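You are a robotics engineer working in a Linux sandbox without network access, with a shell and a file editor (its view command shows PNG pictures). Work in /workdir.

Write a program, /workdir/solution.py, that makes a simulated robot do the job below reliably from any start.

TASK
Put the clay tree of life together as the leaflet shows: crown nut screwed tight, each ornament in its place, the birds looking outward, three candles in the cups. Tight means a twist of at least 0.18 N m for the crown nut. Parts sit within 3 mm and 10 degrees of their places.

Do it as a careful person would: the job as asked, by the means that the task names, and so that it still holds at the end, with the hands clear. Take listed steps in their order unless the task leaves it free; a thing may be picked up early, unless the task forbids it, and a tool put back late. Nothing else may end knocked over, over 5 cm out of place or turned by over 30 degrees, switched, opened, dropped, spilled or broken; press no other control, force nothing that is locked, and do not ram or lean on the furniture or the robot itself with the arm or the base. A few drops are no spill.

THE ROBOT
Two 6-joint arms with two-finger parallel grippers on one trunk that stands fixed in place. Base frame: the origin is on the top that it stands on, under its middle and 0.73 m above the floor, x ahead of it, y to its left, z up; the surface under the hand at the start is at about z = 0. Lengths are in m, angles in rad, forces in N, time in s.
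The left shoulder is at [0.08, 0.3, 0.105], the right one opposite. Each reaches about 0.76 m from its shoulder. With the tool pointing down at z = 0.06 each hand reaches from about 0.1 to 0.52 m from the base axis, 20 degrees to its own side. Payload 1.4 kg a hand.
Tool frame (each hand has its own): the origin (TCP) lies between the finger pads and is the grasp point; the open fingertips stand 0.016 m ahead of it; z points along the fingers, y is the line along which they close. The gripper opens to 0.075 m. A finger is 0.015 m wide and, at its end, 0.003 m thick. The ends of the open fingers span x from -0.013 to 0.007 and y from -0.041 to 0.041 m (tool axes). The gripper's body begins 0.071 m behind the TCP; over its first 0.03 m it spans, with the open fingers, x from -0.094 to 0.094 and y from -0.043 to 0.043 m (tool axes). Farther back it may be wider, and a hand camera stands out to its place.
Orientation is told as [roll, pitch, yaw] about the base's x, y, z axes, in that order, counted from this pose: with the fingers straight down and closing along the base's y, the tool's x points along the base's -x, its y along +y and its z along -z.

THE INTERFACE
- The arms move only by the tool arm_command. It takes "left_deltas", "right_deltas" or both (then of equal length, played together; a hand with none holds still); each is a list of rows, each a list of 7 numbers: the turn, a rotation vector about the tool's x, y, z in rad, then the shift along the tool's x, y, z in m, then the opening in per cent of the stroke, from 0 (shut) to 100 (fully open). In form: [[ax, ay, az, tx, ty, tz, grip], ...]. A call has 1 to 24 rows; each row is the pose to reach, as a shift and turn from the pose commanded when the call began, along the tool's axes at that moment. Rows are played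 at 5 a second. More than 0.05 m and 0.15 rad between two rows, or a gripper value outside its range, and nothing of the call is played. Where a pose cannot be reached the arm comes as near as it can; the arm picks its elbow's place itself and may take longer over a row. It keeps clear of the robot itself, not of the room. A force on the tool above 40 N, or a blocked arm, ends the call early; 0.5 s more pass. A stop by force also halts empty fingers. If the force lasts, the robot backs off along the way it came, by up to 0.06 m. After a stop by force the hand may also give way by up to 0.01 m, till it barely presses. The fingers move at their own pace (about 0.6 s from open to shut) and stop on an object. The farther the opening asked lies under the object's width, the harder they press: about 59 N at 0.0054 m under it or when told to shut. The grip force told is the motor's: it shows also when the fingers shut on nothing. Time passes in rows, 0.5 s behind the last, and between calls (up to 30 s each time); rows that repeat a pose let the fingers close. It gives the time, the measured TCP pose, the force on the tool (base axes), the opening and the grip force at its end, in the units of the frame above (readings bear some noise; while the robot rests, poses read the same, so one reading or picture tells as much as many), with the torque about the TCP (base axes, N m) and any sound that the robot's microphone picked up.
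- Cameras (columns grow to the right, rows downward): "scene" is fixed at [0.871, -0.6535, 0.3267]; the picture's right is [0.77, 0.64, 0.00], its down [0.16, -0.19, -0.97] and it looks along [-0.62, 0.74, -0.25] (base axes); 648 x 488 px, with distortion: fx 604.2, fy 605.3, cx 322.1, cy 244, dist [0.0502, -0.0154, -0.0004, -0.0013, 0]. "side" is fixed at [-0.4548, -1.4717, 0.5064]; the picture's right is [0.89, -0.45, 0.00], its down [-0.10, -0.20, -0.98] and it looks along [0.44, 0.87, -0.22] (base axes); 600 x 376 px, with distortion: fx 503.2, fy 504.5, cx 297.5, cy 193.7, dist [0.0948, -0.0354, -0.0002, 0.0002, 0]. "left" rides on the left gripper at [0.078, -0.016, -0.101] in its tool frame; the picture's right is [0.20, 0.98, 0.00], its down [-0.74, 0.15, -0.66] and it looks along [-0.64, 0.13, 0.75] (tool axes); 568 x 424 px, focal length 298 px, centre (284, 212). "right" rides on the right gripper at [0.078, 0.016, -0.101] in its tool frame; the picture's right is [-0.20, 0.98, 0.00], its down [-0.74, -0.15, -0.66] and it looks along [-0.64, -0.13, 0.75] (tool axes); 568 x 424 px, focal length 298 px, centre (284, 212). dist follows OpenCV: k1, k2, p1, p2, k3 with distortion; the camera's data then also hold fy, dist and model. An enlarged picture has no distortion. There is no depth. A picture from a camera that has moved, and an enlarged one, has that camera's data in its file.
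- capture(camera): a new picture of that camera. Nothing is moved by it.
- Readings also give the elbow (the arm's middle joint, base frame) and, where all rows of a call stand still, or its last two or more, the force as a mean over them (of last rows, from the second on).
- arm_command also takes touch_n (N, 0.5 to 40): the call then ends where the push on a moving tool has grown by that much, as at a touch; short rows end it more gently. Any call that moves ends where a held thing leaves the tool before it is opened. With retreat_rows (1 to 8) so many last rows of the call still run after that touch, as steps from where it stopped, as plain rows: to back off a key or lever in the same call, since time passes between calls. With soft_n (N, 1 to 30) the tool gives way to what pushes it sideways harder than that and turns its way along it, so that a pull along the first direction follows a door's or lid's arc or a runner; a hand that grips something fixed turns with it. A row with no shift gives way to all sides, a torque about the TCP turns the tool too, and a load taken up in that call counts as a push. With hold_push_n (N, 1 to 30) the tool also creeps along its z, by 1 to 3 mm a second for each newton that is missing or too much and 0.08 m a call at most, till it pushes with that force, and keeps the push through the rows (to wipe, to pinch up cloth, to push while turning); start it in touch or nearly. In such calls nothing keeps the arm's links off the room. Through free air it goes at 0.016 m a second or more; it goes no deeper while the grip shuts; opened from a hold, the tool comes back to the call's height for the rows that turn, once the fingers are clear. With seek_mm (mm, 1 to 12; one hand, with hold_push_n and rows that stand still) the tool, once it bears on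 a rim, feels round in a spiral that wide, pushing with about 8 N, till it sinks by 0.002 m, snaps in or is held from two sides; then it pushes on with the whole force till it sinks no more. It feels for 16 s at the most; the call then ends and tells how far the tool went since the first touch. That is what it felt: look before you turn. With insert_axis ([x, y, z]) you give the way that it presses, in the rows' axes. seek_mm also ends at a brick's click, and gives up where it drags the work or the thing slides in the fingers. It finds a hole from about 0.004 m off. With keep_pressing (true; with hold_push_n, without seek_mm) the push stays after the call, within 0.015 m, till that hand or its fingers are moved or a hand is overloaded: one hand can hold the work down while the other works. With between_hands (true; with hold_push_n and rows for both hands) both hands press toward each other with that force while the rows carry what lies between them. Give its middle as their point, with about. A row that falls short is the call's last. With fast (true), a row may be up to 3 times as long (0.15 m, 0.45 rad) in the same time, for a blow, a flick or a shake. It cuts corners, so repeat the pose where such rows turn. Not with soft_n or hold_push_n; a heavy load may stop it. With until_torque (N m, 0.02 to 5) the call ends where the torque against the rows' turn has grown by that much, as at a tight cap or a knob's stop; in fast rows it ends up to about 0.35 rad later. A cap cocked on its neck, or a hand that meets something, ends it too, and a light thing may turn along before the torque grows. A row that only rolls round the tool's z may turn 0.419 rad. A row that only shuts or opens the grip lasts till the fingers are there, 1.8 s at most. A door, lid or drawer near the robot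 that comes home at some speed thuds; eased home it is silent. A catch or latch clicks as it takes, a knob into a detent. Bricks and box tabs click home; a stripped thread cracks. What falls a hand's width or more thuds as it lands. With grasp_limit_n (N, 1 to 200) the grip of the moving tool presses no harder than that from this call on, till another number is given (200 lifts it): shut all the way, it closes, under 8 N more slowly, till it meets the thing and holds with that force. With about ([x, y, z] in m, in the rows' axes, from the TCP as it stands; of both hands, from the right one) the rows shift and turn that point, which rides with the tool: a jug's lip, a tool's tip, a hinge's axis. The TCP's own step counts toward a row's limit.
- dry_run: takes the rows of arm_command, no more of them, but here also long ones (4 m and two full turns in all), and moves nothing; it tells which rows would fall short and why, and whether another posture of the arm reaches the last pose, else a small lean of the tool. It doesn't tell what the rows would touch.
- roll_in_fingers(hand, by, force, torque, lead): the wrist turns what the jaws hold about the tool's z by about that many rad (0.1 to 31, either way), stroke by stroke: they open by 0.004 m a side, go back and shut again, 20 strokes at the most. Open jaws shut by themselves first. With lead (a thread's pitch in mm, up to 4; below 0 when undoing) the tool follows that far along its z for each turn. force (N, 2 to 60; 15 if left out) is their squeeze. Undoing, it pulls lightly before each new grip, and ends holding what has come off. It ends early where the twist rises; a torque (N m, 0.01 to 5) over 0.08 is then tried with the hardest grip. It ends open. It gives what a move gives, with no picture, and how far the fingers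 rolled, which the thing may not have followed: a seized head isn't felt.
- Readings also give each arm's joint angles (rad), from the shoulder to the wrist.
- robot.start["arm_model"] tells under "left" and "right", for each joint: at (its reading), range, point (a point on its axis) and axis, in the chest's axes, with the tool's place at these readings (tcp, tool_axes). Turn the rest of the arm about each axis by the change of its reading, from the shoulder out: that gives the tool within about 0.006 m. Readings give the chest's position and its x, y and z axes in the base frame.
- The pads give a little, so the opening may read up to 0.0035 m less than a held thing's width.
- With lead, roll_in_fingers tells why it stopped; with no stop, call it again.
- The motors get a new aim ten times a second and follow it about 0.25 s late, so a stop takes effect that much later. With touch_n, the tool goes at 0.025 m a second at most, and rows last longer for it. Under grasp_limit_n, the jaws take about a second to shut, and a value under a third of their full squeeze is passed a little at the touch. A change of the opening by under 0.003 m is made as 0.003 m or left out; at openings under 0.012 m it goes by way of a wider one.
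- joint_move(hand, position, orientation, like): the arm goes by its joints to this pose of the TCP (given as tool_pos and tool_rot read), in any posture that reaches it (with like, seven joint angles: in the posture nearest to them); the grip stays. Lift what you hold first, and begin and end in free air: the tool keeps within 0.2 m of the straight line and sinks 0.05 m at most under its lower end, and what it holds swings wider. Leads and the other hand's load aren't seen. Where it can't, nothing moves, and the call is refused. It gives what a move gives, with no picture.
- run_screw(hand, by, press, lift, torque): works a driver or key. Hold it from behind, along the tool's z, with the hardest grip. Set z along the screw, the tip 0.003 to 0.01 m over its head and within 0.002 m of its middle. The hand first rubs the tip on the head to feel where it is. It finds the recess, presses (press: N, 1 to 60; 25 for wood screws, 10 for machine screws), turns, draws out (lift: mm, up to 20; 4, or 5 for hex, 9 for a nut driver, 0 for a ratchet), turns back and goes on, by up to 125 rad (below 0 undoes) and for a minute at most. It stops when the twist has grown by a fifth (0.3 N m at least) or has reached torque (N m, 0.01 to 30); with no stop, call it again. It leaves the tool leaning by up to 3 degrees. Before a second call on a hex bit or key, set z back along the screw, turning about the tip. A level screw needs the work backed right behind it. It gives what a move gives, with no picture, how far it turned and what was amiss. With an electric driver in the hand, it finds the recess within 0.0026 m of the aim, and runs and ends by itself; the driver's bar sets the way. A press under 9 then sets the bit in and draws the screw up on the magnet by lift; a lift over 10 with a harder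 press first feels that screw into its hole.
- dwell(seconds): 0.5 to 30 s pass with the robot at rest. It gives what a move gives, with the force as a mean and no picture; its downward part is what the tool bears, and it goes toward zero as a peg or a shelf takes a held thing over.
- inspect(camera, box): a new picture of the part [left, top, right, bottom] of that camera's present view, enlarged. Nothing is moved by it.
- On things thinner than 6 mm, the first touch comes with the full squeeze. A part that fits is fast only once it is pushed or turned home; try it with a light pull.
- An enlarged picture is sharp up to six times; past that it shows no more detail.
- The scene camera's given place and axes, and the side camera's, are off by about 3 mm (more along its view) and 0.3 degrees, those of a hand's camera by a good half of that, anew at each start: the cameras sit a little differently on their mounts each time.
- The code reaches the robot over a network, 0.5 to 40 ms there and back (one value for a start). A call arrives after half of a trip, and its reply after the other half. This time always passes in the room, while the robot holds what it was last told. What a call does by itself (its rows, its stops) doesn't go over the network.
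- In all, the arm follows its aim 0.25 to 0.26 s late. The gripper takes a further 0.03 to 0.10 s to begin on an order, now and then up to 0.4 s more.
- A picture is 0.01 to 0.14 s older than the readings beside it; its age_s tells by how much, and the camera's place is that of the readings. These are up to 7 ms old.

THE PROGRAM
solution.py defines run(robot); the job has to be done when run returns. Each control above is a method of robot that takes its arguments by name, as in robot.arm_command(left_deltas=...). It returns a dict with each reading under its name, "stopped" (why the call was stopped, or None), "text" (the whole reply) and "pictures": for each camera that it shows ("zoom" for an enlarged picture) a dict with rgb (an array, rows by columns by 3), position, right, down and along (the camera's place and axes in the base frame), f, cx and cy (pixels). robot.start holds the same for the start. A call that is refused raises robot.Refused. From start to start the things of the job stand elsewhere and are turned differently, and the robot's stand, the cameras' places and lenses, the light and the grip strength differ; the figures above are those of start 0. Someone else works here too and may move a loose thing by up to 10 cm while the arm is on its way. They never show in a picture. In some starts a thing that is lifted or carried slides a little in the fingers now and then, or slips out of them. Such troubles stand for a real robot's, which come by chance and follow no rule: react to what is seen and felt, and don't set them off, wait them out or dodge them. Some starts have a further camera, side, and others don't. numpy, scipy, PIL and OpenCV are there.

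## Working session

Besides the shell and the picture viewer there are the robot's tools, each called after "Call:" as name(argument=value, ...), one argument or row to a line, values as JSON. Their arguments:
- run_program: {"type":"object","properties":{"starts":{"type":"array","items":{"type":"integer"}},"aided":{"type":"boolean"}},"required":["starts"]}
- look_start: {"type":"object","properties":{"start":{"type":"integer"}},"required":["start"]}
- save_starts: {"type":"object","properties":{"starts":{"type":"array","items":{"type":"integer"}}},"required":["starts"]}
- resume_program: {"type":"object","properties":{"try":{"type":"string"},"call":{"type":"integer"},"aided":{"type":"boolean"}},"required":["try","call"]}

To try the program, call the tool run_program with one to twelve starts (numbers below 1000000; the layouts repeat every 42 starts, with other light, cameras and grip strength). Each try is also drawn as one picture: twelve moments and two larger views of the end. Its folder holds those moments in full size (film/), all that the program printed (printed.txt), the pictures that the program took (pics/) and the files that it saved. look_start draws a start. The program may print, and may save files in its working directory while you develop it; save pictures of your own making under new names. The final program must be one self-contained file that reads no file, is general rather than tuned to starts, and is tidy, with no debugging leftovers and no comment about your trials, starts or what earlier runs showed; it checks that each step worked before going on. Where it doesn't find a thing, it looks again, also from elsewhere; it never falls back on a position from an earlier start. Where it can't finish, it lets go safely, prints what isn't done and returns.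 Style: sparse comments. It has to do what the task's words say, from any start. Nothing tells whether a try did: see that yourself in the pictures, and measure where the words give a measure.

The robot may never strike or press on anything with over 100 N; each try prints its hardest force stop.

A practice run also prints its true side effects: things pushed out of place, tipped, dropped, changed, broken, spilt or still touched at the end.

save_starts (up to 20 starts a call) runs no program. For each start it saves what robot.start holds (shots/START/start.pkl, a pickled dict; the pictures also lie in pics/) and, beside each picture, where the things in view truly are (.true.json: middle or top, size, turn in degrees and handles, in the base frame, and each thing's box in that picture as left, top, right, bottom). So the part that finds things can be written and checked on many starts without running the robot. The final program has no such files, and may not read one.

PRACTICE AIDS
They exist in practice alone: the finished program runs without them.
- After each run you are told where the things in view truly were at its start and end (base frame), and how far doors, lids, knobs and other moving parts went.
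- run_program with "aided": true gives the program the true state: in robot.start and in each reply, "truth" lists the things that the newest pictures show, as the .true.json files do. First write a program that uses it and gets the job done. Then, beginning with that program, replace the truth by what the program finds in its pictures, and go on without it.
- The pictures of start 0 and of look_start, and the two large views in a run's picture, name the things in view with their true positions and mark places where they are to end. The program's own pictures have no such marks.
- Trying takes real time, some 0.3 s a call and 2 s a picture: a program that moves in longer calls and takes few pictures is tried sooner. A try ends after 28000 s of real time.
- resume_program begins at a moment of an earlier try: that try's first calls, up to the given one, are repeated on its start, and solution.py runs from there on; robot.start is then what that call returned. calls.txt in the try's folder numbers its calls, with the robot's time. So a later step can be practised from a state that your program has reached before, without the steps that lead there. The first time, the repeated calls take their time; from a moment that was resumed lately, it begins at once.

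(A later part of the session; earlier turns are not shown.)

```bash
cd /workdir; ls; ls src tools tmp | head -100; wc -l src/*.py; cat src/a_geom.py src/b_shapes.py
```

```text
pics
runs
shots
solution.py
src
start0
tmp
tools
src:
a_geom.py
b_shapes.py
c_vision.py
d_world.py
e_arm.py
f_plan.py
g_eyes.py
h_hands.py

tmp:
c1.py
cams.pkl
exp1.py
exp2.py
expbase.py
f1.py
f2.py
f3.py
f4.py
f5.py
footposes.pkl
g1.py
g2.py
g3.py
g4.py
g5.py
l1.py
l2.py
l3.py
leaflets.pkl
m1.png
m2.png
off35
px.pkl
shapes_tail.py
v1.py
v2.py
w1.py
x.py
x1.py
x2.py
xlib.py

tools:
build.py
dev.py
fake.py
grid.py
harness.py
kin.py
lay.py
mont.py
offline.py
quiet.txt
show.py
world.py
  173 src/a_geom.py
  162 src/b_shapes.py
  212 src/c_vision.py
  160 src/d_world.py
  184 src/e_arm.py
  108 src/f_plan.py
  107 src/g_eyes.py
   41 src/h_hands.py
 1147 total
import itertools

import cv2
import numpy as np
from scipy.ndimage import distance_transform_edt
from scipy.optimize import least_squares
from scipy.sparse.csgraph import dijkstra
from scipy.spatial import ConvexHull
from scipy.spatial.distance import cdist
from scipy.spatial.transform import Rotation

MM = 1e-3
DEG = np.pi / 180
EX, EY, EZ = np.eye(3)
DOWN = np.diag([-1.0, 1.0, -1.0])
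HANDS = ("left", "right")


# ---------------------------------------------------------------- geometry

def unit(v):
    v = np.asarray(v, float)
    return v / np.maximum(np.linalg.norm(v, axis=-1, keepdims=True), 1e-12)


def norm(v):
    return float(np.linalg.norm(v))


def wrap(a):
    return (a + np.pi) % (2 * np.pi) - np.pi


def turn(v):
    return cv2.Rodrigues(np.asarray(v, float))[0]


def turn_of(R):
    return Rotation.from_matrix(R).as_rotvec()


def spin(axis, a):
    """Rotation matrices about a coordinate axis; a may be an array."""
    a = np.asarray(a, float)
    R = np.zeros(a.shape + (3, 3))
    i, j = (axis + 1) % 3, (axis + 2) % 3
    R[..., axis, axis] = 1
    R[..., i, i] = R[..., j, j] = np.cos(a)
    R[..., j, i] = np.sin(a)
    R[..., i, j] = -np.sin(a)
    return R


def pose(R=None, p=None):
    R = np.eye(3) if R is None else np.asarray(R)
    T = np.zeros(R.shape[:-2] + (4, 4))
    T[..., :3, :3] = R
    T[..., 3, 3] = 1
    if p is not None:
        T[..., :3, 3] = p
    return T


def inv(T):
    Rt = np.swapaxes(T[..., :3, :3], -1, -2)
    return pose(Rt, -(Rt @ T[..., :3, 3:])[..., 0])


def apply(T, X):
    return np.asarray(X) @ np.swapaxes(T[..., :3, :3], -1, -2) + (T[..., None, :3, 3] if T.ndim > 2 else T[:3, 3])


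def shifted(T, d):
    T = T.copy()
    T[..., :3, 3] += d
    return T


def nudged(T, x, about=None):
    """T turned by x[:3] about a point (its own origin if none), then shifted by x[3:]."""
    c = T[:3, 3] if about is None else about
    R = turn(x[:3])
    return pose(R, c - R @ c + x[3:]) @ T


def gap(A, B):
    """The nudge that takes A to B."""
    return np.r_[turn_of(B[:3, :3] @ A[:3, :3].T), B[:3, 3] - A[:3, 3]]


def swing(a, b):
    """The least rotation that takes direction a to direction b."""
    axis = np.cross(a, b)
    if norm(axis) < 1e-9:
        axis = np.cross(a, EX if abs(a[0]) < 0.9 else EY)
    return turn(unit(axis) * np.arccos(np.clip(unit(a) @ unit(b), -1, 1)))


def angle(a, b):
    return float(np.arccos(np.clip(unit(a) @ unit(b), -1, 1)))


def heading(T):
    return float(np.arctan2(T[1, 0], T[0, 0]))


# ---------------------------------------------------------------- arm kinematics
# Joints are counted alike for both arms: yaw, shoulder, elbow, wrist pitch, wrist side tilt, roll.

SIDE = {"left": 1.0, "right": -1.0}
BASE = {"left": np.array([0.06, 0.3, 0.0]), "right": np.array([0.06, -0.3, 0.0])}
SHOULDER = np.array([0.02, 0.0, 0.105])
UPPER_ARM, FOREARM, WRIST_DROP = 0.264, np.array([0.245, 0.0, 0.06]), 0.074
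WRIST_TO_TCP = np.array([0.044, 0.0, 0.1663])
JOINT_LOW = np.array([-2.58, -1.536, 0.035, -1.536, -1.536, -2.059])
JOINT_HIGH = np.array([2.58, 2.059, 3.054, 1.536, 1.536, 2.059])


def joints_from_reading(hand, read):
    s = SIDE[hand]
    return np.array([-s * read[0], read[1], read[3], read[4], s * (read[5] - np.pi / 2), s * read[6]])


def joints_to_reading(hand, q):
    s = SIDE[hand]
    return [float(v) for v in (-s * q[0], q[1], 0.0, q[2], q[3], s * q[4] + np.pi / 2, s * q[5])]


def chain(hand, q):
    """Tool pose, a point on each joint's axis, and the axes; q may hold many postures."""
    q = np.asarray(q, float)
    yaw = spin(2, q[..., 0])
    shoulder = BASE[hand] + yaw @ SHOULDER
    elbow = shoulder + yaw @ spin(1, q[..., 1]) @ (UPPER_ARM * EZ)
    knuckle = elbow + yaw @ spin(1, q[..., 1] + q[..., 2] - np.pi / 2) @ FOREARM
    pitch = yaw @ spin(1, q[..., 1] + q[..., 2] + q[..., 3] - np.pi)
    wrist = knuckle - WRIST_DROP * pitch[..., 2]
    side = pitch @ spin(0, q[..., 4])
    R = side @ spin(2, q[..., 5]) @ DOWN
    points = np.stack([BASE[hand] + 0 * wrist, shoulder, elbow, knuckle, wrist, wrist], -2)
    axes = np.stack([yaw[..., 2], yaw[..., 1], yaw[..., 1], yaw[..., 1], pitch[..., 0], side[..., 2]], -2)
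    return pose(R, wrist + R @ WRIST_TO_TCP), points, axes


def forward(hand, q):
    return chain(hand, q)[0]


def jacobian(hand, q):
    T, points, axes = chain(hand, q)
    return np.vstack([axes.T, np.cross(axes, T[:3, 3] - points).T])


def inverse(hand, T):
    """Joints for tool poses, and how far (rad) they stay inside the joints' ranges; below 0 is out of reach."""
    R = T[..., :3, :3]
    w = T[..., :3, 3] - R @ WRIST_TO_TCP - BASE[hand]
    yaw = np.arctan2(w[..., 1], w[..., 0])
    M = spin(2, -yaw) @ R @ DOWN
    side = np.arcsin(np.clip(-M[..., 1, 2], -1, 1))
    pitch = np.arctan2(M[..., 0, 2], M[..., 2, 2])
    roll = np.arctan2(M[..., 1, 0], M[..., 1, 1])
    r = np.hypot(w[..., 0], w[..., 1]) + WRIST_DROP * np.sin(pitch) - SHOULDER[0]
    z = w[..., 2] + WRIST_DROP * np.cos(pitch) - SHOULDER[2]
    fore = norm(FOREARM)
    c = (r * r + z * z - UPPER_ARM ** 2 - fore ** 2) / (2 * UPPER_ARM * fore)
    bend = np.arccos(np.clip(c, -1, 1))
    shoulder = np.arctan2(r, z) - np.arctan2(fore * np.sin(bend), UPPER_ARM + fore * np.cos(bend))
    elbow = bend + np.arctan2(FOREARM[2], FOREARM[0])
    q = np.stack([yaw, shoulder, elbow, wrap(pitch + np.pi - shoulder - elbow), side, roll], -1)
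    room = np.minimum(q - JOINT_LOW, JOINT_HIGH - q).min(-1)
    room = np.minimum(room, np.where(c < 1, bend - 0.35, -c))
    return q, np.minimum(room, 5 * (np.hypot(w[..., 0], w[..., 1]) - 0.07))


# ---------------------------------------------------------------- shapes
# A shape is a list of convex pieces of one colour each. Sizes are in mm; z runs up from a part's lowest point.

BLUE, PINK, GREEN, RED, ORANGE, YELLOW, TEAL, PURPLE, WOOD, GREY, DARK, METAL = range(12)


class Piece:
    def __init__(self, colour, points):
        hull = ConvexHull(np.asarray(points, float) * MM)
        self.colour = colour
        self.points = hull.points[hull.vertices]
        self.planes = np.unique(hull.equations.round(7), axis=0)


def lathe(colour, profile, x=0.0, y=0.0, sides=32):
    a = np.arange(sides) * 2 * np.pi / sides
    return Piece(colour, [(x + r * np.cos(t), y + r * np.sin(t), z) for r, z in profile for t in a])


def slab(colour, outline, y0, y1):
    return Piece(colour, [(x, y, z) for x, z in outline for y in (y0, y1)])


def block(colour, xs, ys, zs):
    return Piece(colour, list(itertools.product(xs, ys, zs)))


def rod(colour, a, b, r, end=None, sides=16):
    """A round bar between two points of the xz plane, of radius r, or from r to end."""
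    a, b = np.array([a[0], 0, a[1]], float), np.array([b[0], 0, b[1]], float)
    t = np.arange(sides)[:, None] * 2 * np.pi / sides
    ring = np.cos(t) * EY + np.sin(t) * np.cross(EY, unit(b - a))
    return Piece(colour, np.vstack([a + r * ring, b + (r if end is None else end) * ring]))


def bevelled(colour, outline, half, bevel):
    outline = np.array(outline, float)
    inner = outline - bevel * unit(outline - outline.mean(0))
    layers = ((outline, half - bevel), (0.7 * outline + 0.3 * inner, half - 0.3 * bevel), (inner, half))
    return Piece(colour, [(x, s * y, z) for ring, y in layers for x, z in ring for s in (-1, 1)])


def lobes(colour, count, profile, width):
    """Ribs round the z axis; the profile gives their crests."""
    top = max(r for r, _ in profile)
    t = np.radians([-80, -50, -25, 0, 25, 50, 80])
    lobe = [((top - width + width * np.cos(a)) * r / top, width * np.sin(a) * r / top, z) for r, z in profile for a in t]
    lobe = np.array(lobe + [(0, 0, profile[0][1]), (0, 0, profile[-1][1])])
    return [Piece(colour, lobe @ spin(2, 2 * np.pi * k / count).T) for k in range(count)]


def disc(x, z, r, sides=12):
    return [(x + r * np.cos(a), z + r * np.sin(a)) for a in np.arange(sides) * 2 * np.pi / sides]


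def leaf(x, z, slope, length, width):
    along, across = np.array([np.cos(slope), np.sin(slope)]), np.array([-np.sin(slope), np.cos(slope)])
    rim = ((-1, 0), (-0.25, 0.95), (0.15, 0.95), (1, 0), (0.15, -0.95), (-0.25, -0.95))
    return [(x, z) + along * length * s + across * width * t for s, t in rim]


def pin():
    return lathe(METAL, [(1.7, 0), (2.4, 0.9), (2.4, 15)], sides=16)


def socket(x, y, top):
    return lathe(GREEN, [(7.35, top - 19.5), (7.35, top)], x, y)


def foot():
    return [lathe(BLUE, [(73.1, 0), (74, 13), (72.7, 15.3), (40.1, 18.3)], sides=64),
            lathe(PINK, [(40.1, 18.3), (22.9, 25.4)], sides=48), lathe(PINK, [(22.9, 25.4), (16, 43.2)]),
            lathe(PINK, [(16, 43.2), (17.1, 51.4)]), block(DARK, (-4.5, 4.5), (-2.8, 2.8), (51.4, 139)),
            lathe(METAL, [(3, 139), (3, 149)], sides=16),
            *(socket(x, y, 36.9) for x in (-36, 36) for y in (-41, 41))]


def bough(path, leaves, extras):
    half = [rod(BLUE, a, b, 6.8) for a, b in zip(path, path[1:])] + extras
    half += [slab(GREEN, leaf(x, z, -26 * DEG, 10.8, 4.8), s * 5.5, s * 7.8) for x, z in leaves for s in (-1, 1)]
    hub = [lathe(BLUE, [(14.8, 0), (17.85, 5), (17.85, 21.1), (14.8, 26)]), block(METAL, (-5.4, 5.4), (-3.6, 3.6), (25, 26.05))]
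    return hub + half + [Piece(p.colour, p.points * [-1, 1, 1] / MM) for p in half]


def long_bough():
    crest = [slab(GREEN, leaf(48 + 23.8 * np.sin(a), 31 + 23.8 * np.cos(a), np.pi / 2 - a, 7.9, 4.7), -1.8, 1.8)
             for a in np.radians([-35, 0, 35])]
    extras = [bevelled(BLUE, disc(48, 31, 18.1), 3.2, 2.5), slab(RED, disc(48, 31, 4.3), -4.2, 4.2), socket(90, 0, 33.8),
              lathe(METAL, [(7.5, 32.5), (15, 36.8)], 135), lathe(YELLOW, [(15.05, 36.8), (15.05, 53.3), (14.1, 54)], 135), *crest]
    path = [(10, 14.8), (45.5, 7.6), (116, 7.6), (131, 15.3), (135, 22), (135, 32.5)]
    return bough(path, [(42.2, 8.7), (66.1, 8), (115, 8)], extras)


def short_bough():
    return bough([(10, 14), (36.5, 8.8), (49.6, 10.5), (52, 16), (52, 22)], [(34.2, 9.6)], [socket(52, 0, 41.5)])


def pomegranate():
    return [pin(), lathe(RED, [(4.8, 15.3), (12.25, 18.7), (14, 21.6), (14, 31.65), (11.9, 35.1), (4, 40)]),
            lathe(YELLOW, [(3.9, 40), (5.6, 44.05)], sides=12)]


def cactus():
    return [pin(), *lobes(GREEN, 12, [(8.4, 15.2), (12.5, 19.3), (12.5, 43.5), (10.55, 47.25), (4.1, 51)], 2.5),
            lathe(PINK, [(3.45, 51), (5.05, 54.2)], sides=10)]


def flower(colour):
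    return [pin(), lathe(colour, [(7, 15.3), (7, 21)]),
            *lobes(colour, 8, [(13.1, 21), (15.3, 22.5), (15.3, 30.9), (14.2, 32)], 4.35),
            lathe(GREY, [(5.9, 32), (5.1, 34.1), (2.5, 35.4)], sides=16)]


def bird(colour):
    body = [(-8, 19.8), (7.3, 19), (11.8, 21.5), (14.25, 26.5), (15, 29.5), (11.6, 35.6), (4.2, 37.1), (-9.8, 34.9), (-11.9, 31.8)]
    wing = [(-9.3, 31.1), (1.8, 33.1), (5.7, 30.7), (7.1, 28.6), (6.4, 25.9), (2.4, 23), (-0.9, 23.3)]
    return [pin(), lathe(colour, [(7, 15), (7, 20)]), bevelled(colour, body, 7, 3),
            bevelled(colour, [(-9.8, 26.4), (-7.2, 34.1), (-19.25, 45.9), (-24.55, 39)], 4.2, 1),
            lathe(colour, [(5.5, 34.7), (6.95, 36.6), (6.95, 43.15), (5.5, 45.4), (1.5, 47.4)], 10, sides=20),
            rod(ORANGE, (16, 41), (24.1, 41), 2.85, 0.3, sides=10), slab(GREY, wing, -7.2, 7.2)]


def candle():
    return [lathe(PURPLE, [(8.5, 0), (9, 0.5), (9, 61.8), (2.8, 68)])]


def bead():
    return [lathe(ORANGE, [(14, 0), (17.5, 8), (17.5, 28), (14, 36)])]


def nut():
    return [lathe(PINK, [(12, 0), (12, 12.5)]), lathe(METAL, [(11, 12.5), (15, 16.8)]),
            lathe(YELLOW, [(15.05, 16.8), (15.05, 33.3), (14.1, 34)])]


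def finger(side):
    """In the tool's frame, with the inner face at y = 0."""
    cuts = [(16, -5.5, 6, 2.2), (-16, -30, 8, 6.5), (-32, -44, 9.5, 12), (-50, -88, 12, 22), (-62, -94, 14, 28)]
    return [Piece(DARK, [(x, side * y, z) for z, x0, x1, thick in pair for x in (x0, x1) for y in (0, thick)])
            for pair in zip(cuts, cuts[1:])]


def leaflet():
    return [slab(GREY, [(0, 2), (3, 2), (151.5, 259), (148.5, 259)], -210.5, 210.5)]


def leaflet_stand():
    return [slab(GREY, [(0, 0), (205, 0), (152, 260), (148, 260)], -211, 211)]


def rack(x, y):
    return [block(WOOD, (-x, x), (-y, y), (0, 20))]


def arm_mount():
    return [block(DARK, (-37, 37), (-100, 100), (0, 8)), lathe(DARK, [(45, 0), (45, 70), (55, 80), (55, 145)], sides=12)]


def pole():
    return [lathe(DARK, [(57, 0), (57, 105)], sides=12), lathe(DARK, [(32, 105), (32, 600)], sides=12)]
```

```bash
cd /workdir; cat src/c_vision.py src/d_world.py
```

```text
# ---------------------------------------------------------------- pictures

# Typical (red - green, green - blue) of each colour, as shares of the brightest channel.
TINTS = {BLUE: [(-0.1, -0.5), (-0.06, -0.28), (0.1, -0.25)], PINK: [(0.72, -0.28), (0.42, -0.2), (0.75, -0.13)],
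         GREEN: [(-0.5, 0.52), (-0.28, 0.3), (-0.22, 0.52)], RED: [(0.73, 0.04), (0.48, 0.03), (0.73, 0.09)],
         ORANGE: [(0.62, 0.25), (0.5, 0.24)], YELLOW: [(0.05, 0.65), (0.02, 0.5), (0.2, 0.52), (0.35, 0.48), (0.48, 0.42)],
         TEAL: [(-0.58, -0.03), (-0.33, 0.0)], PURPLE: [(0.37, -0.54), (0.36, -0.38)],
         WOOD: [(0.32, 0.25), (0.22, 0.29), (0.1, 0.28), (0.25, 0.17)], GREY: [(0, 0), (0.1, 0.1), (-0.12, 0.08), (0.17, 0.03)]}


def tint_table():
    """For each hue and saturation, how far it belongs to each colour."""
    grid = np.stack(np.meshgrid(*[np.linspace(-1, 1, 129)] * 2, indexing="ij"), -1)
    far = np.stack([((grid[..., None, :] - np.array(TINTS[c])) ** 2).sum(-1).min(-1) for c in sorted(TINTS)], -1)
    like = np.exp(-(far - far.min(-1, keepdims=True)) / 0.008)
    return (like / like.sum(-1, keepdims=True)).astype(np.float32)


TINT_TABLE = tint_table()


def membership(rgb, colour):
    """How far pixels (floats) are of this colour, from 0 to 1."""
    top = rgb.max(-1)
    scale = 64 / (top + 3)
    a = ((rgb[..., 0] - rgb[..., 1]) * scale + 64.5).astype(int)
    b = ((rgb[..., 1] - rgb[..., 2]) * scale + 64.5).astype(int)
    share = TINT_TABLE[a, b, np.minimum(colour, GREY)]
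    return np.where(colour == DARK, np.clip((95 - top) / 30, 0, 1) * TINT_TABLE[a, b, WOOD:].sum(-1), share)


class View:
    def __init__(self, picture, camera=None):
        self.rgb = np.asarray(picture["rgb"], np.float32)
        axes = np.array([picture[k] for k in ("right", "down", "along")]).T
        self.pose = pose(Rotation.from_matrix(axes).as_matrix(), picture["position"]) if camera is None else camera
        self.f = float(picture["f"])
        self.centre = np.array([picture["cx"], picture["cy"]], float)
        self.size = np.array(self.rgb.shape[1::-1])

    def pixels(self, X):
        """Where points of the camera's frame show."""
        return self.centre + self.f * X[..., :2] / np.maximum(X[..., 2:], 1e-3)

    def project(self, X):
        return self.pixels(apply(inv(self.pose), X))

    def rays(self, uv):
        return np.concatenate([(uv - self.centre) / self.f, np.ones(uv.shape[:-1] + (1,))], -1)

    def holds(self, uv, border=2):
        return ((uv > border) & (uv < self.size - border)).all(-1)

    def sample(self, uv):
        at = (uv - 0.5).astype(np.float32)
        return cv2.remap(self.rgb, at[..., 0], at[..., 1], cv2.INTER_LINEAR, borderMode=cv2.BORDER_REPLICATE)


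class Outline:
    """One piece as a camera sees it."""

    def __init__(self, view, piece, T):
        X = apply(T, piece.points)
        self.colour = piece.colour
        self.whole = X[:, 2].min() > 0.01
        uv = view.pixels(X)
        self.low, self.high = uv.min(0), uv.max(0)
        self.shown = X[:, 2].max() > 0.01 and (self.high > 0).all() and (self.low < view.size).all()
        if self.shown:
            order = cv2.convexHull(uv.astype(np.float32), returnPoints=False)[:, 0]
            self.corners, self.polygon = X[order], uv[order]
            normals = piece.planes[:, :3] @ T[:3, :3].T
            offset = piece.planes[:, 3] - normals @ T[:3, 3]
            nearness = -normals / np.where(offset == 0, 1e-9, offset)[:, None]
            self.front, self.back = nearness[offset > 0].T, nearness[offset <= 0].T
            self.shown = self.front.size > 0

    def samples(self, step):
        edges = np.roll(self.polygon, -1, 0) - self.polygon
        length = np.linalg.norm(edges, axis=1)
        ends = np.cumsum(length)
        at = np.arange(step / 2, ends[-1], step)
        k = np.searchsorted(ends, at)
        part = 1 - (ends[k] - at) / length[k]
        X = self.corners[k] + part[:, None] * (self.corners[(k + 1) % len(ends)] - self.corners[k])
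        return X, edges[k, ::-1] * [1, -1] / length[k, None]


def outlines(view, shape, T):
    T = inv(view.pose) @ T
    return [o for o in (Outline(view, piece, T) for piece in shape) if o.shown]


def first_hit(view, shown, uv):
    """Which of the outlines each pixel shows, or -1."""
    rays = view.rays(uv)
    nearest, who = np.zeros(len(uv)), np.full(len(uv), -1)
    for k, o in enumerate(shown):
        i = np.flatnonzero(((uv >= o.low) & (uv <= o.high)).all(1))
        if len(i):
            w = (rays[i] @ o.front).min(1)
            hit = (w > nearest[i]) & (w > (rays[i] @ o.back).max(1))
            nearest[i[hit]], who[i[hit]] = w[hit], k
    return who


def contour(view, shape, T, others, step):
    """Points of the shape's visible colour borders: place in the camera's frame, outward normal, both colours."""
    own = outlines(view, shape, T)
    parts = [(*o.samples(step), k) for k, o in enumerate(own) if o.whole]
    if not parts:
        return np.zeros((0, 3)), np.zeros((0, 2)), np.zeros(0, int), np.zeros(0, int)
    X, n = np.vstack([p[0] for p in parts]), np.vstack([p[1] for p in parts])
    owner = np.concatenate([np.full(len(p[0]), p[2]) for p in parts])
    keep = view.holds(view.pixels(X), 4)
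    X, n, owner = X[keep], n[keep], owner[keep]
    uv = view.pixels(X)
    shown = own + others
    colours = np.array([o.colour for o in shown] + [-1])
    inner, outer, beyond = first_hit(view, shown, np.vstack([uv - 0.3 * n, uv + 0.7 * n, uv + 3 * n])).reshape(3, -1)
    keep = (inner == owner) & (colours[outer] != colours[owner]) & (colours[beyond] == colours[outer])
    return X[keep], n[keep], colours[owner[keep]], colours[outer[keep]]


def find_borders(view, uv, n, inside, outside, reach):
    """How far along each normal the border truly lies, and how clear it is (0 to 1)."""
    stride = max(1.0, reach / 14)
    half = int(np.ceil(reach / stride)) + 4
    t = np.arange(-half, half + 1) * stride
    rgb = view.sample(uv[:, None] + t[:, None] * n[:, None])
    own = membership(rgb, inside[:, None])
    known = (outside >= 0) & (outside < WOOD) & (inside >= GREY)
    own[known] = 1 - membership(rgb[known], outside[known, None])
    sums = np.cumsum(own, 1)
    drop = (2 * sums[:, 3:-3] - sums[:, :-6] - sums[:, 6:]) / 3
    mids = t[3:-3] + stride / 2
    change = np.linalg.norm(rgb[:, 5:-1] + rgb[:, 4:-2] - rgb[:, 3:-3] - rgb[:, 2:-4], axis=2) / 2
    metal = inside == METAL
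    drop[metal] = np.minimum(change[metal] / 60, 0.7) * (reach <= 6)
    k = np.argmax(drop * (1 - 0.4 * (mids / t[-1]) ** 2), 1)
    rows = np.arange(len(uv))
    at, clear = mids[k], drop[rows, k]
    if stride == 1:
        fine = np.arange(-3.5, 3.6, 0.5)
        rgb = view.sample(uv[:, None] + (at[:, None] + fine)[..., None] * n[:, None])
        slope = ((rgb[:, 2:] - rgb[:, :-2]) ** 2).sum(2) ** 0.5
        j = 1 + np.argmax((slope * np.exp(-(fine[1:-1] / 3) ** 2))[:, 1:-1], 1)
        a, b, c = slope[rows, j - 1], slope[rows, j], slope[rows, j + 1]
        at = at + fine[j + 1] + 0.5 * np.clip((c - a) / np.maximum(4 * b - 2 * a - 2 * c, 1e-6), -1, 1)
    return at, np.clip(clear, 0, 1)


def information(turns, shifts, R=np.eye(3)):
    """Weights of a belief with these spreads (rad, m) along the axes R."""
    W = np.zeros((6, 6))
    W[:3, :3] = R @ np.diag(1 / np.square(np.broadcast_to(turns, 3))) @ R.T
    W[3:, 3:] = R @ np.diag(1 / np.square(np.broadcast_to(shifts, 3))) @ R.T
    return W


class Fit:
    """A shape's pose, refined until its borders lie on those of the pictures."""

    def __init__(self, views, shape, T, belief, others=(), reaches=(4, 2, 1, 0.6), centre=None, start=None):
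        self.pose = T if start is None else start
        centre = np.mean([p.points.mean(0) for p in shape], 0) if centre is None else centre
        girth = np.ptp(np.vstack([p.points for p in shape]), axis=0).max()
        hidden = [[o for s, P in others for o in outlines(view, s, P)] for view in views]
        self.weights, self.score, self.count = belief, 0.0, 0
        for reach in reaches:
            self.matches = [m for view, h in zip(views, hidden) for m in self.match(view, shape, h, reach, girth)]
            if not self.matches:
                return
            for _ in range(4):
                c = apply(self.pose, centre)
                J, r, clear, noise, wide = (np.concatenate(v) for v in zip(*[self.errors(c, *m) for m in self.matches]))
                w = clear ** 2 * (clear > 0.25) / (1 + (r / wide) ** 2) ** 2 / noise ** 2
                off = np.r_[gap(T, self.pose)[:3], c - apply(T, centre)]
                self.weights = J.T @ (J * w[:, None]) + belief
                self.pose = nudged(self.pose, -np.linalg.solve(self.weights, J.T @ (w * r) + belief @ off), c)
        self.count = len(r)
        self.score = float(np.mean((clear > 0.3) * np.exp(-(r / wide) ** 2)))

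    def match(self, view, shape, hidden, reach, girth):
        scale = view.f / max(norm(self.pose[:3, 3] - view.pose[:3, 3]), 0.08)
        X, n, inside, outside = contour(view, shape, self.pose, hidden, np.clip(scale * girth / 50, 2, 6))
        if len(X) < 8:
            return []
        reach = max(reach * MM * scale, 2.5)
        uv = view.pixels(X)
        at, clear = find_borders(view, uv, n, inside, outside, reach)
        local = apply(inv(self.pose) @ view.pose, X)
        return [(view, local, n, (uv * n).sum(1) + at, clear, reach)]

    def errors(self, c, view, local, n, goal, clear, reach):
        P = apply(self.pose, local)
        X = apply(inv(view.pose), P)
        g = np.c_[n, -(n * X[:, :2]).sum(1) / X[:, 2]] * (view.f / X[:, 2:]) @ view.pose[:3, :3].T
        r = (view.pixels(X) * n).sum(1) - goal
        one = np.ones(len(r))
        return np.c_[np.cross(P - c, g), g], r, clear, one * max(1.5, reach / 3), one * max(1.5, reach / 2)


def painted(view, shown, shrink):
    """The colour that each pixel of a shrunk picture should have, or -1."""
    canvas = np.full(view.size[::-1] // shrink, -1, np.int16)
    for o in sorted(shown, key=lambda o: -np.linalg.norm(o.corners.mean(0)) - (o.high - o.low).min() * 0.3 * o.corners[0, 2] / view.f):
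        if o.whole:
            cv2.fillConvexPoly(canvas, np.round((o.polygon / shrink - 0.5) * 8).astype(np.int32), int(o.colour), shift=3)
    return canvas


# ---------------------------------------------------------------- kinds of things

class Field:
    """Distances from a shape, kept on a grid."""

    def __init__(self, shape, cell):
        points = np.vstack([p.points for p in shape])
        self.cell, self.low = cell, points.min(0) - 12 * cell
        solid = np.zeros(np.ceil(np.ptp(points, axis=0) / cell).astype(int) + 25, bool)
        for piece in shape:
            a = ((piece.points.min(0) - self.low) / cell).astype(int)
            b = ((piece.points.max(0) - self.low) / cell).astype(int) + 2
            X = np.moveaxis(np.mgrid[a[0]:b[0], a[1]:b[1], a[2]:b[2]], 0, -1) * cell + self.low
            depth = (X @ piece.planes[:, :3].T + piece.planes[:, 3]).max(-1)
            solid[a[0]:b[0], a[1]:b[1], a[2]:b[2]] |= depth < 0.35 * cell
        self.far = (distance_transform_edt(~solid) * cell).astype(np.float32)
        self.skin = np.argwhere(solid & (distance_transform_edt(solid) < 1.5)) * cell + self.low

    def __call__(self, X):
        at = (X - self.low) / self.cell
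        inside = np.clip(at, 0, np.array(self.far.shape) - 1)
        i = (inside + 0.5).astype(int)
        return self.far[i[..., 0], i[..., 1], i[..., 2]] + 0.8 * self.cell * np.abs(at - inside).max(-1)


def finger_balls():
    balls = []
    for z, x0, x1, thick in ((14.7, -5.5, 6, 2.6), (11.5, -9, 6.3, 3), (8, -12, 6.5, 3.4), (4, -15, 6.8, 3.8), (-1, -19, 7, 4.4),
                             (-7, -23, 7.5, 5.2), (-14, -29, 8, 6.4), (-22, -35, 8.6, 9), (-31, -44, 9.5, 12), (-42, -70, 11, 18),
                             (-55, -94, 14, 26)):
        for x in np.linspace(x0 + thick / 2, x1 - thick / 2, int((x1 - x0 - thick) / (thick + 2)) + 2):
            balls.append((x, thick / 2, z, thick / 2))
    return np.array(balls) * MM


FINGER_BALLS = finger_balls()
FINGERS = {1: finger(1), -1: finger(-1)}


def hand_balls(hand, opening):
    """Balls (x, y, z, radius) in the tool's frame that fill the fingers, the gripper and its camera."""
    s = SIDE[hand]
    body = [(x, y, -88, 19) for x in (-78, -55, -30, -4) for y in (-27, 0, 27)] + [(-44, 0, z, 34) for z in (-120, -150)]
    camera = [(x, -s * x / 5, -112, 9) for x in (5, 20, 35, 50)] + [(80, -s * 16, -108, 20)]
    one = FINGER_BALLS + [0, opening / 2, 0, 0]
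    return np.vstack([np.array(camera + body) * MM, one, one * [1, -1, 1, 1]])


def grips(centre, width, tilts, depths, frames=(np.eye(3),), ease=0.0):
    """Ways to hold a place (mm) on a part: tool pose in the part's frame, width, and how awkward each is.
    A tilt above 0 lowers the camera; depth is how far the place lies from the TCP toward the fingertips."""
    found = []
    for frame, tilt, depth in itertools.product(frames, tilts, depths):
        R = frame @ DOWN @ spin(1, -tilt * DEG)
        place = (np.array(centre) - R @ [-2 + depth / 6, 0, depth]) * MM
        found.append((pose(R, place), width * MM, ease + abs(tilt - 15) / 90 + (depth - min(depths)) / 20))
    return found


class Kind:
    def __init__(self, name, shape, colour=None, cell=1.0, copies=1, ribs=0, holds=(), rests=(0,), shank=0.0, squeeze=25):
        self.name, self.shape, self.colour, self.ribs = name, shape, colour, ribs
        self.shank, self.squeeze = shank * MM, squeeze
        self.points = np.vstack([p.points for p in shape])
        self.centre = (self.points.min(0) + self.points.max(0)) / 2
        self.radius = float(np.linalg.norm(self.points - self.centre, axis=1).max())
        self.field = Field(shape, cell * MM)
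        skin = self.field.skin
        self.balls = skin[np.unique((skin / (3.5 * cell * MM + 0.002)).round(), axis=0, return_index=True)[1]]
        self.round = copies > 2
        self.copies = pose(spin(2, np.arange(copies) * 2 * np.pi / copies))
        self.rests = [self.resting(spin(0, tilt * DEG)) for tilt in rests]
        holds = [h for h in holds if self.closes(*h[:2])]
        self.grasps, self.widths, self.awkward = (np.array([h[i] for h in holds]) for i in range(3))

    def closes(self, G, width):
        balls = hand_balls("left", width + 4 * MM)
        return (self.field(apply(G, balls[:, :3])) - balls[:, 3]).min() > 0

    def resting(self, R):
        """The pose in which it stands turned by R on the table, its middle over the origin."""
        middle = R @ self.centre
        return pose(R, [-middle[0], -middle[1], -(self.points @ R[2]).min()])


def make_kinds():
    steep, any_way = range(-60, 61, 10), [*range(-60, 61, 10), -135, -120, -105, -90, -75, 75, 90, 105, 120, 135]
    both = [spin(2, 0.0), spin(2, np.pi)]

    def across(slope):
        return [spin(1, -slope * DEG) @ spin(2, a) for a in (np.pi / 2, -np.pi / 2)]

    flat = [s * t for s in (-1, 1) for t in (50, 60, 70, 80, 90, 100)]
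    perch = (grips((2, 0, 28.5), 14, range(-120, 121, 15), (3, 9), both)
             + grips((-16, 0, 37), 8.6, flat, (8, 11, 13), across(44), 0.2)
             + grips((2.5, 0, 26), 24.5, flat, (8, 11, 13), across(20), 0.6))
    ornament = dict(copies=24, shank=15)
    kinds = [
        Kind("foot", foot(), PINK, 2, 2, holds=grips((0, 0, 112), 5.6, range(-90, 91, 10), (2,))
             + grips((0, 0, 112), 9, range(-90, 91, 10), (2,), [spin(2, np.pi / 2)]), squeeze=200),
        Kind("long bough", long_bough(), BLUE, 1.5, 2, squeeze=200,
             holds=grips((48, 0, 31), 7, steep, (4,)) + grips((-48, 0, 31), 7, steep, (4,), ease=0.4)),
        Kind("short bough", short_bough(), BLUE, 1, 2, holds=grips((0, 0, 14), 33.2, steep, (5, 9)), squeeze=40),
        Kind("bead", bead(), ORANGE, copies=24, holds=grips((0, 0, 21), 34, any_way, (2, 8)), rests=(0, 90)),
        Kind("crown nut", nut(), YELLOW, copies=24, holds=grips((0, 0, 25), 30, any_way, (2, 8)), rests=(0, 90, 180), shank=10),
        Kind("candle", candle(), PURPLE, copies=24, rests=(0, 90), shank=16,
             holds=grips((0, 0, 46), 18, any_way, (3, 8, 11)) + grips((0, 0, 34), 18, steep, (3, 8, 11), ease=0.1)),
        Kind("pomegranate", pomegranate(), RED, holds=grips((0, 0, 26.6), 28, any_way, (3, 8)), rests=(0, 90, 60), **ornament),
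        Kind("cactus", cactus(), GREEN, ribs=12, holds=grips((0, 0, 33), 24.5, any_way, (3, 8)), rests=(0, 90), **ornament)]
    for name, colour in (("pink flower", PINK), ("orange flower", ORANGE)):
        kinds.append(Kind(name, flower(colour), colour, ribs=8, holds=grips((0, 0, 26.7), 29.5, any_way, (3, 8)),
                          rests=(0, 60, 90, 180), **ornament))
    for name, colour in (("teal bird", TEAL), ("yellow bird", YELLOW)):
        kinds.append(Kind(name, bird(colour), colour, holds=perch, rests=(90, -90), shank=15))
    kinds += [Kind("leaflet", leaflet_stand(), cell=4), Kind("pin rack", rack(60, 115), cell=2), Kind("candle rack", rack(30, 85), cell=2),
              Kind("arm mount", arm_mount(), cell=3), Kind("pole", pole(), cell=4)]
    return {kind.name: kind for kind in kinds}


class Thing:
    def __init__(self, kind, T=np.eye(4), fixed=False):
        self.kind, self.pose, self.fixed = kind, T, fixed
        self.host = None

    @property
    def centre(self):
        return apply(self.pose, self.kind.centre)

    def carried_by(self, other):
        return self is other or (self.host is not None and self.host.carried_by(other))


def distances(things, X, radii):
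    """How far each set of balls (X: sets, balls, 3) stays from the things; no more than 0.04 m is told."""
    flat = X.reshape(-1, 3)
    radii = np.broadcast_to(radii, X.shape[:-1]).ravel()
    least = np.full(len(flat), 0.04)
    low, high = (flat - radii[:, None] - 0.04).T.copy(), (flat + radii[:, None] + 0.04).T.copy()
    for thing in things:
        points = apply(thing.pose, thing.kind.points)
        a, b = points.min(0), points.max(0)
        i = np.flatnonzero((low[2] < b[2]) & (low[1] < b[1]) & (high[1] > a[1]) & (low[0] < b[0]) & (high[0] > a[0]))
        if len(i):
            least[i] = np.minimum(least[i], thing.kind.field(apply(inv(thing.pose), flat[i])) - radii[i])
    return least.reshape(X.shape[:-1]).min(-1)


LINK_RADII = np.array([40, 40, 48, 44, 36, 34, 34, 34, 42, 40, 38, 36]) * MM


def link_balls(points, axes):
    """Middles of the balls that fill upper arm, forearm and wrist, from the joints' points and axes."""
    def between(a, b, shares):
        return a[..., None, :] + np.array(shares)[:, None] * (b - a)[..., None, :]
    shoulder, elbow, knuckle, wrist = (points[..., j, :] for j in (1, 2, 3, 4))
    crook = elbow + 0.06 * np.cross(unit(knuckle - elbow), axes[..., 2, :])
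    return np.concatenate([between(shoulder, elbow, (0.55, 0.77, 1)), between(crook, knuckle, np.linspace(0, 1, 6)),
                           between(knuckle, wrist, (0.5, 1)), (wrist + 0.044 * axes[..., 4, :])[..., None, :]], -2)
```

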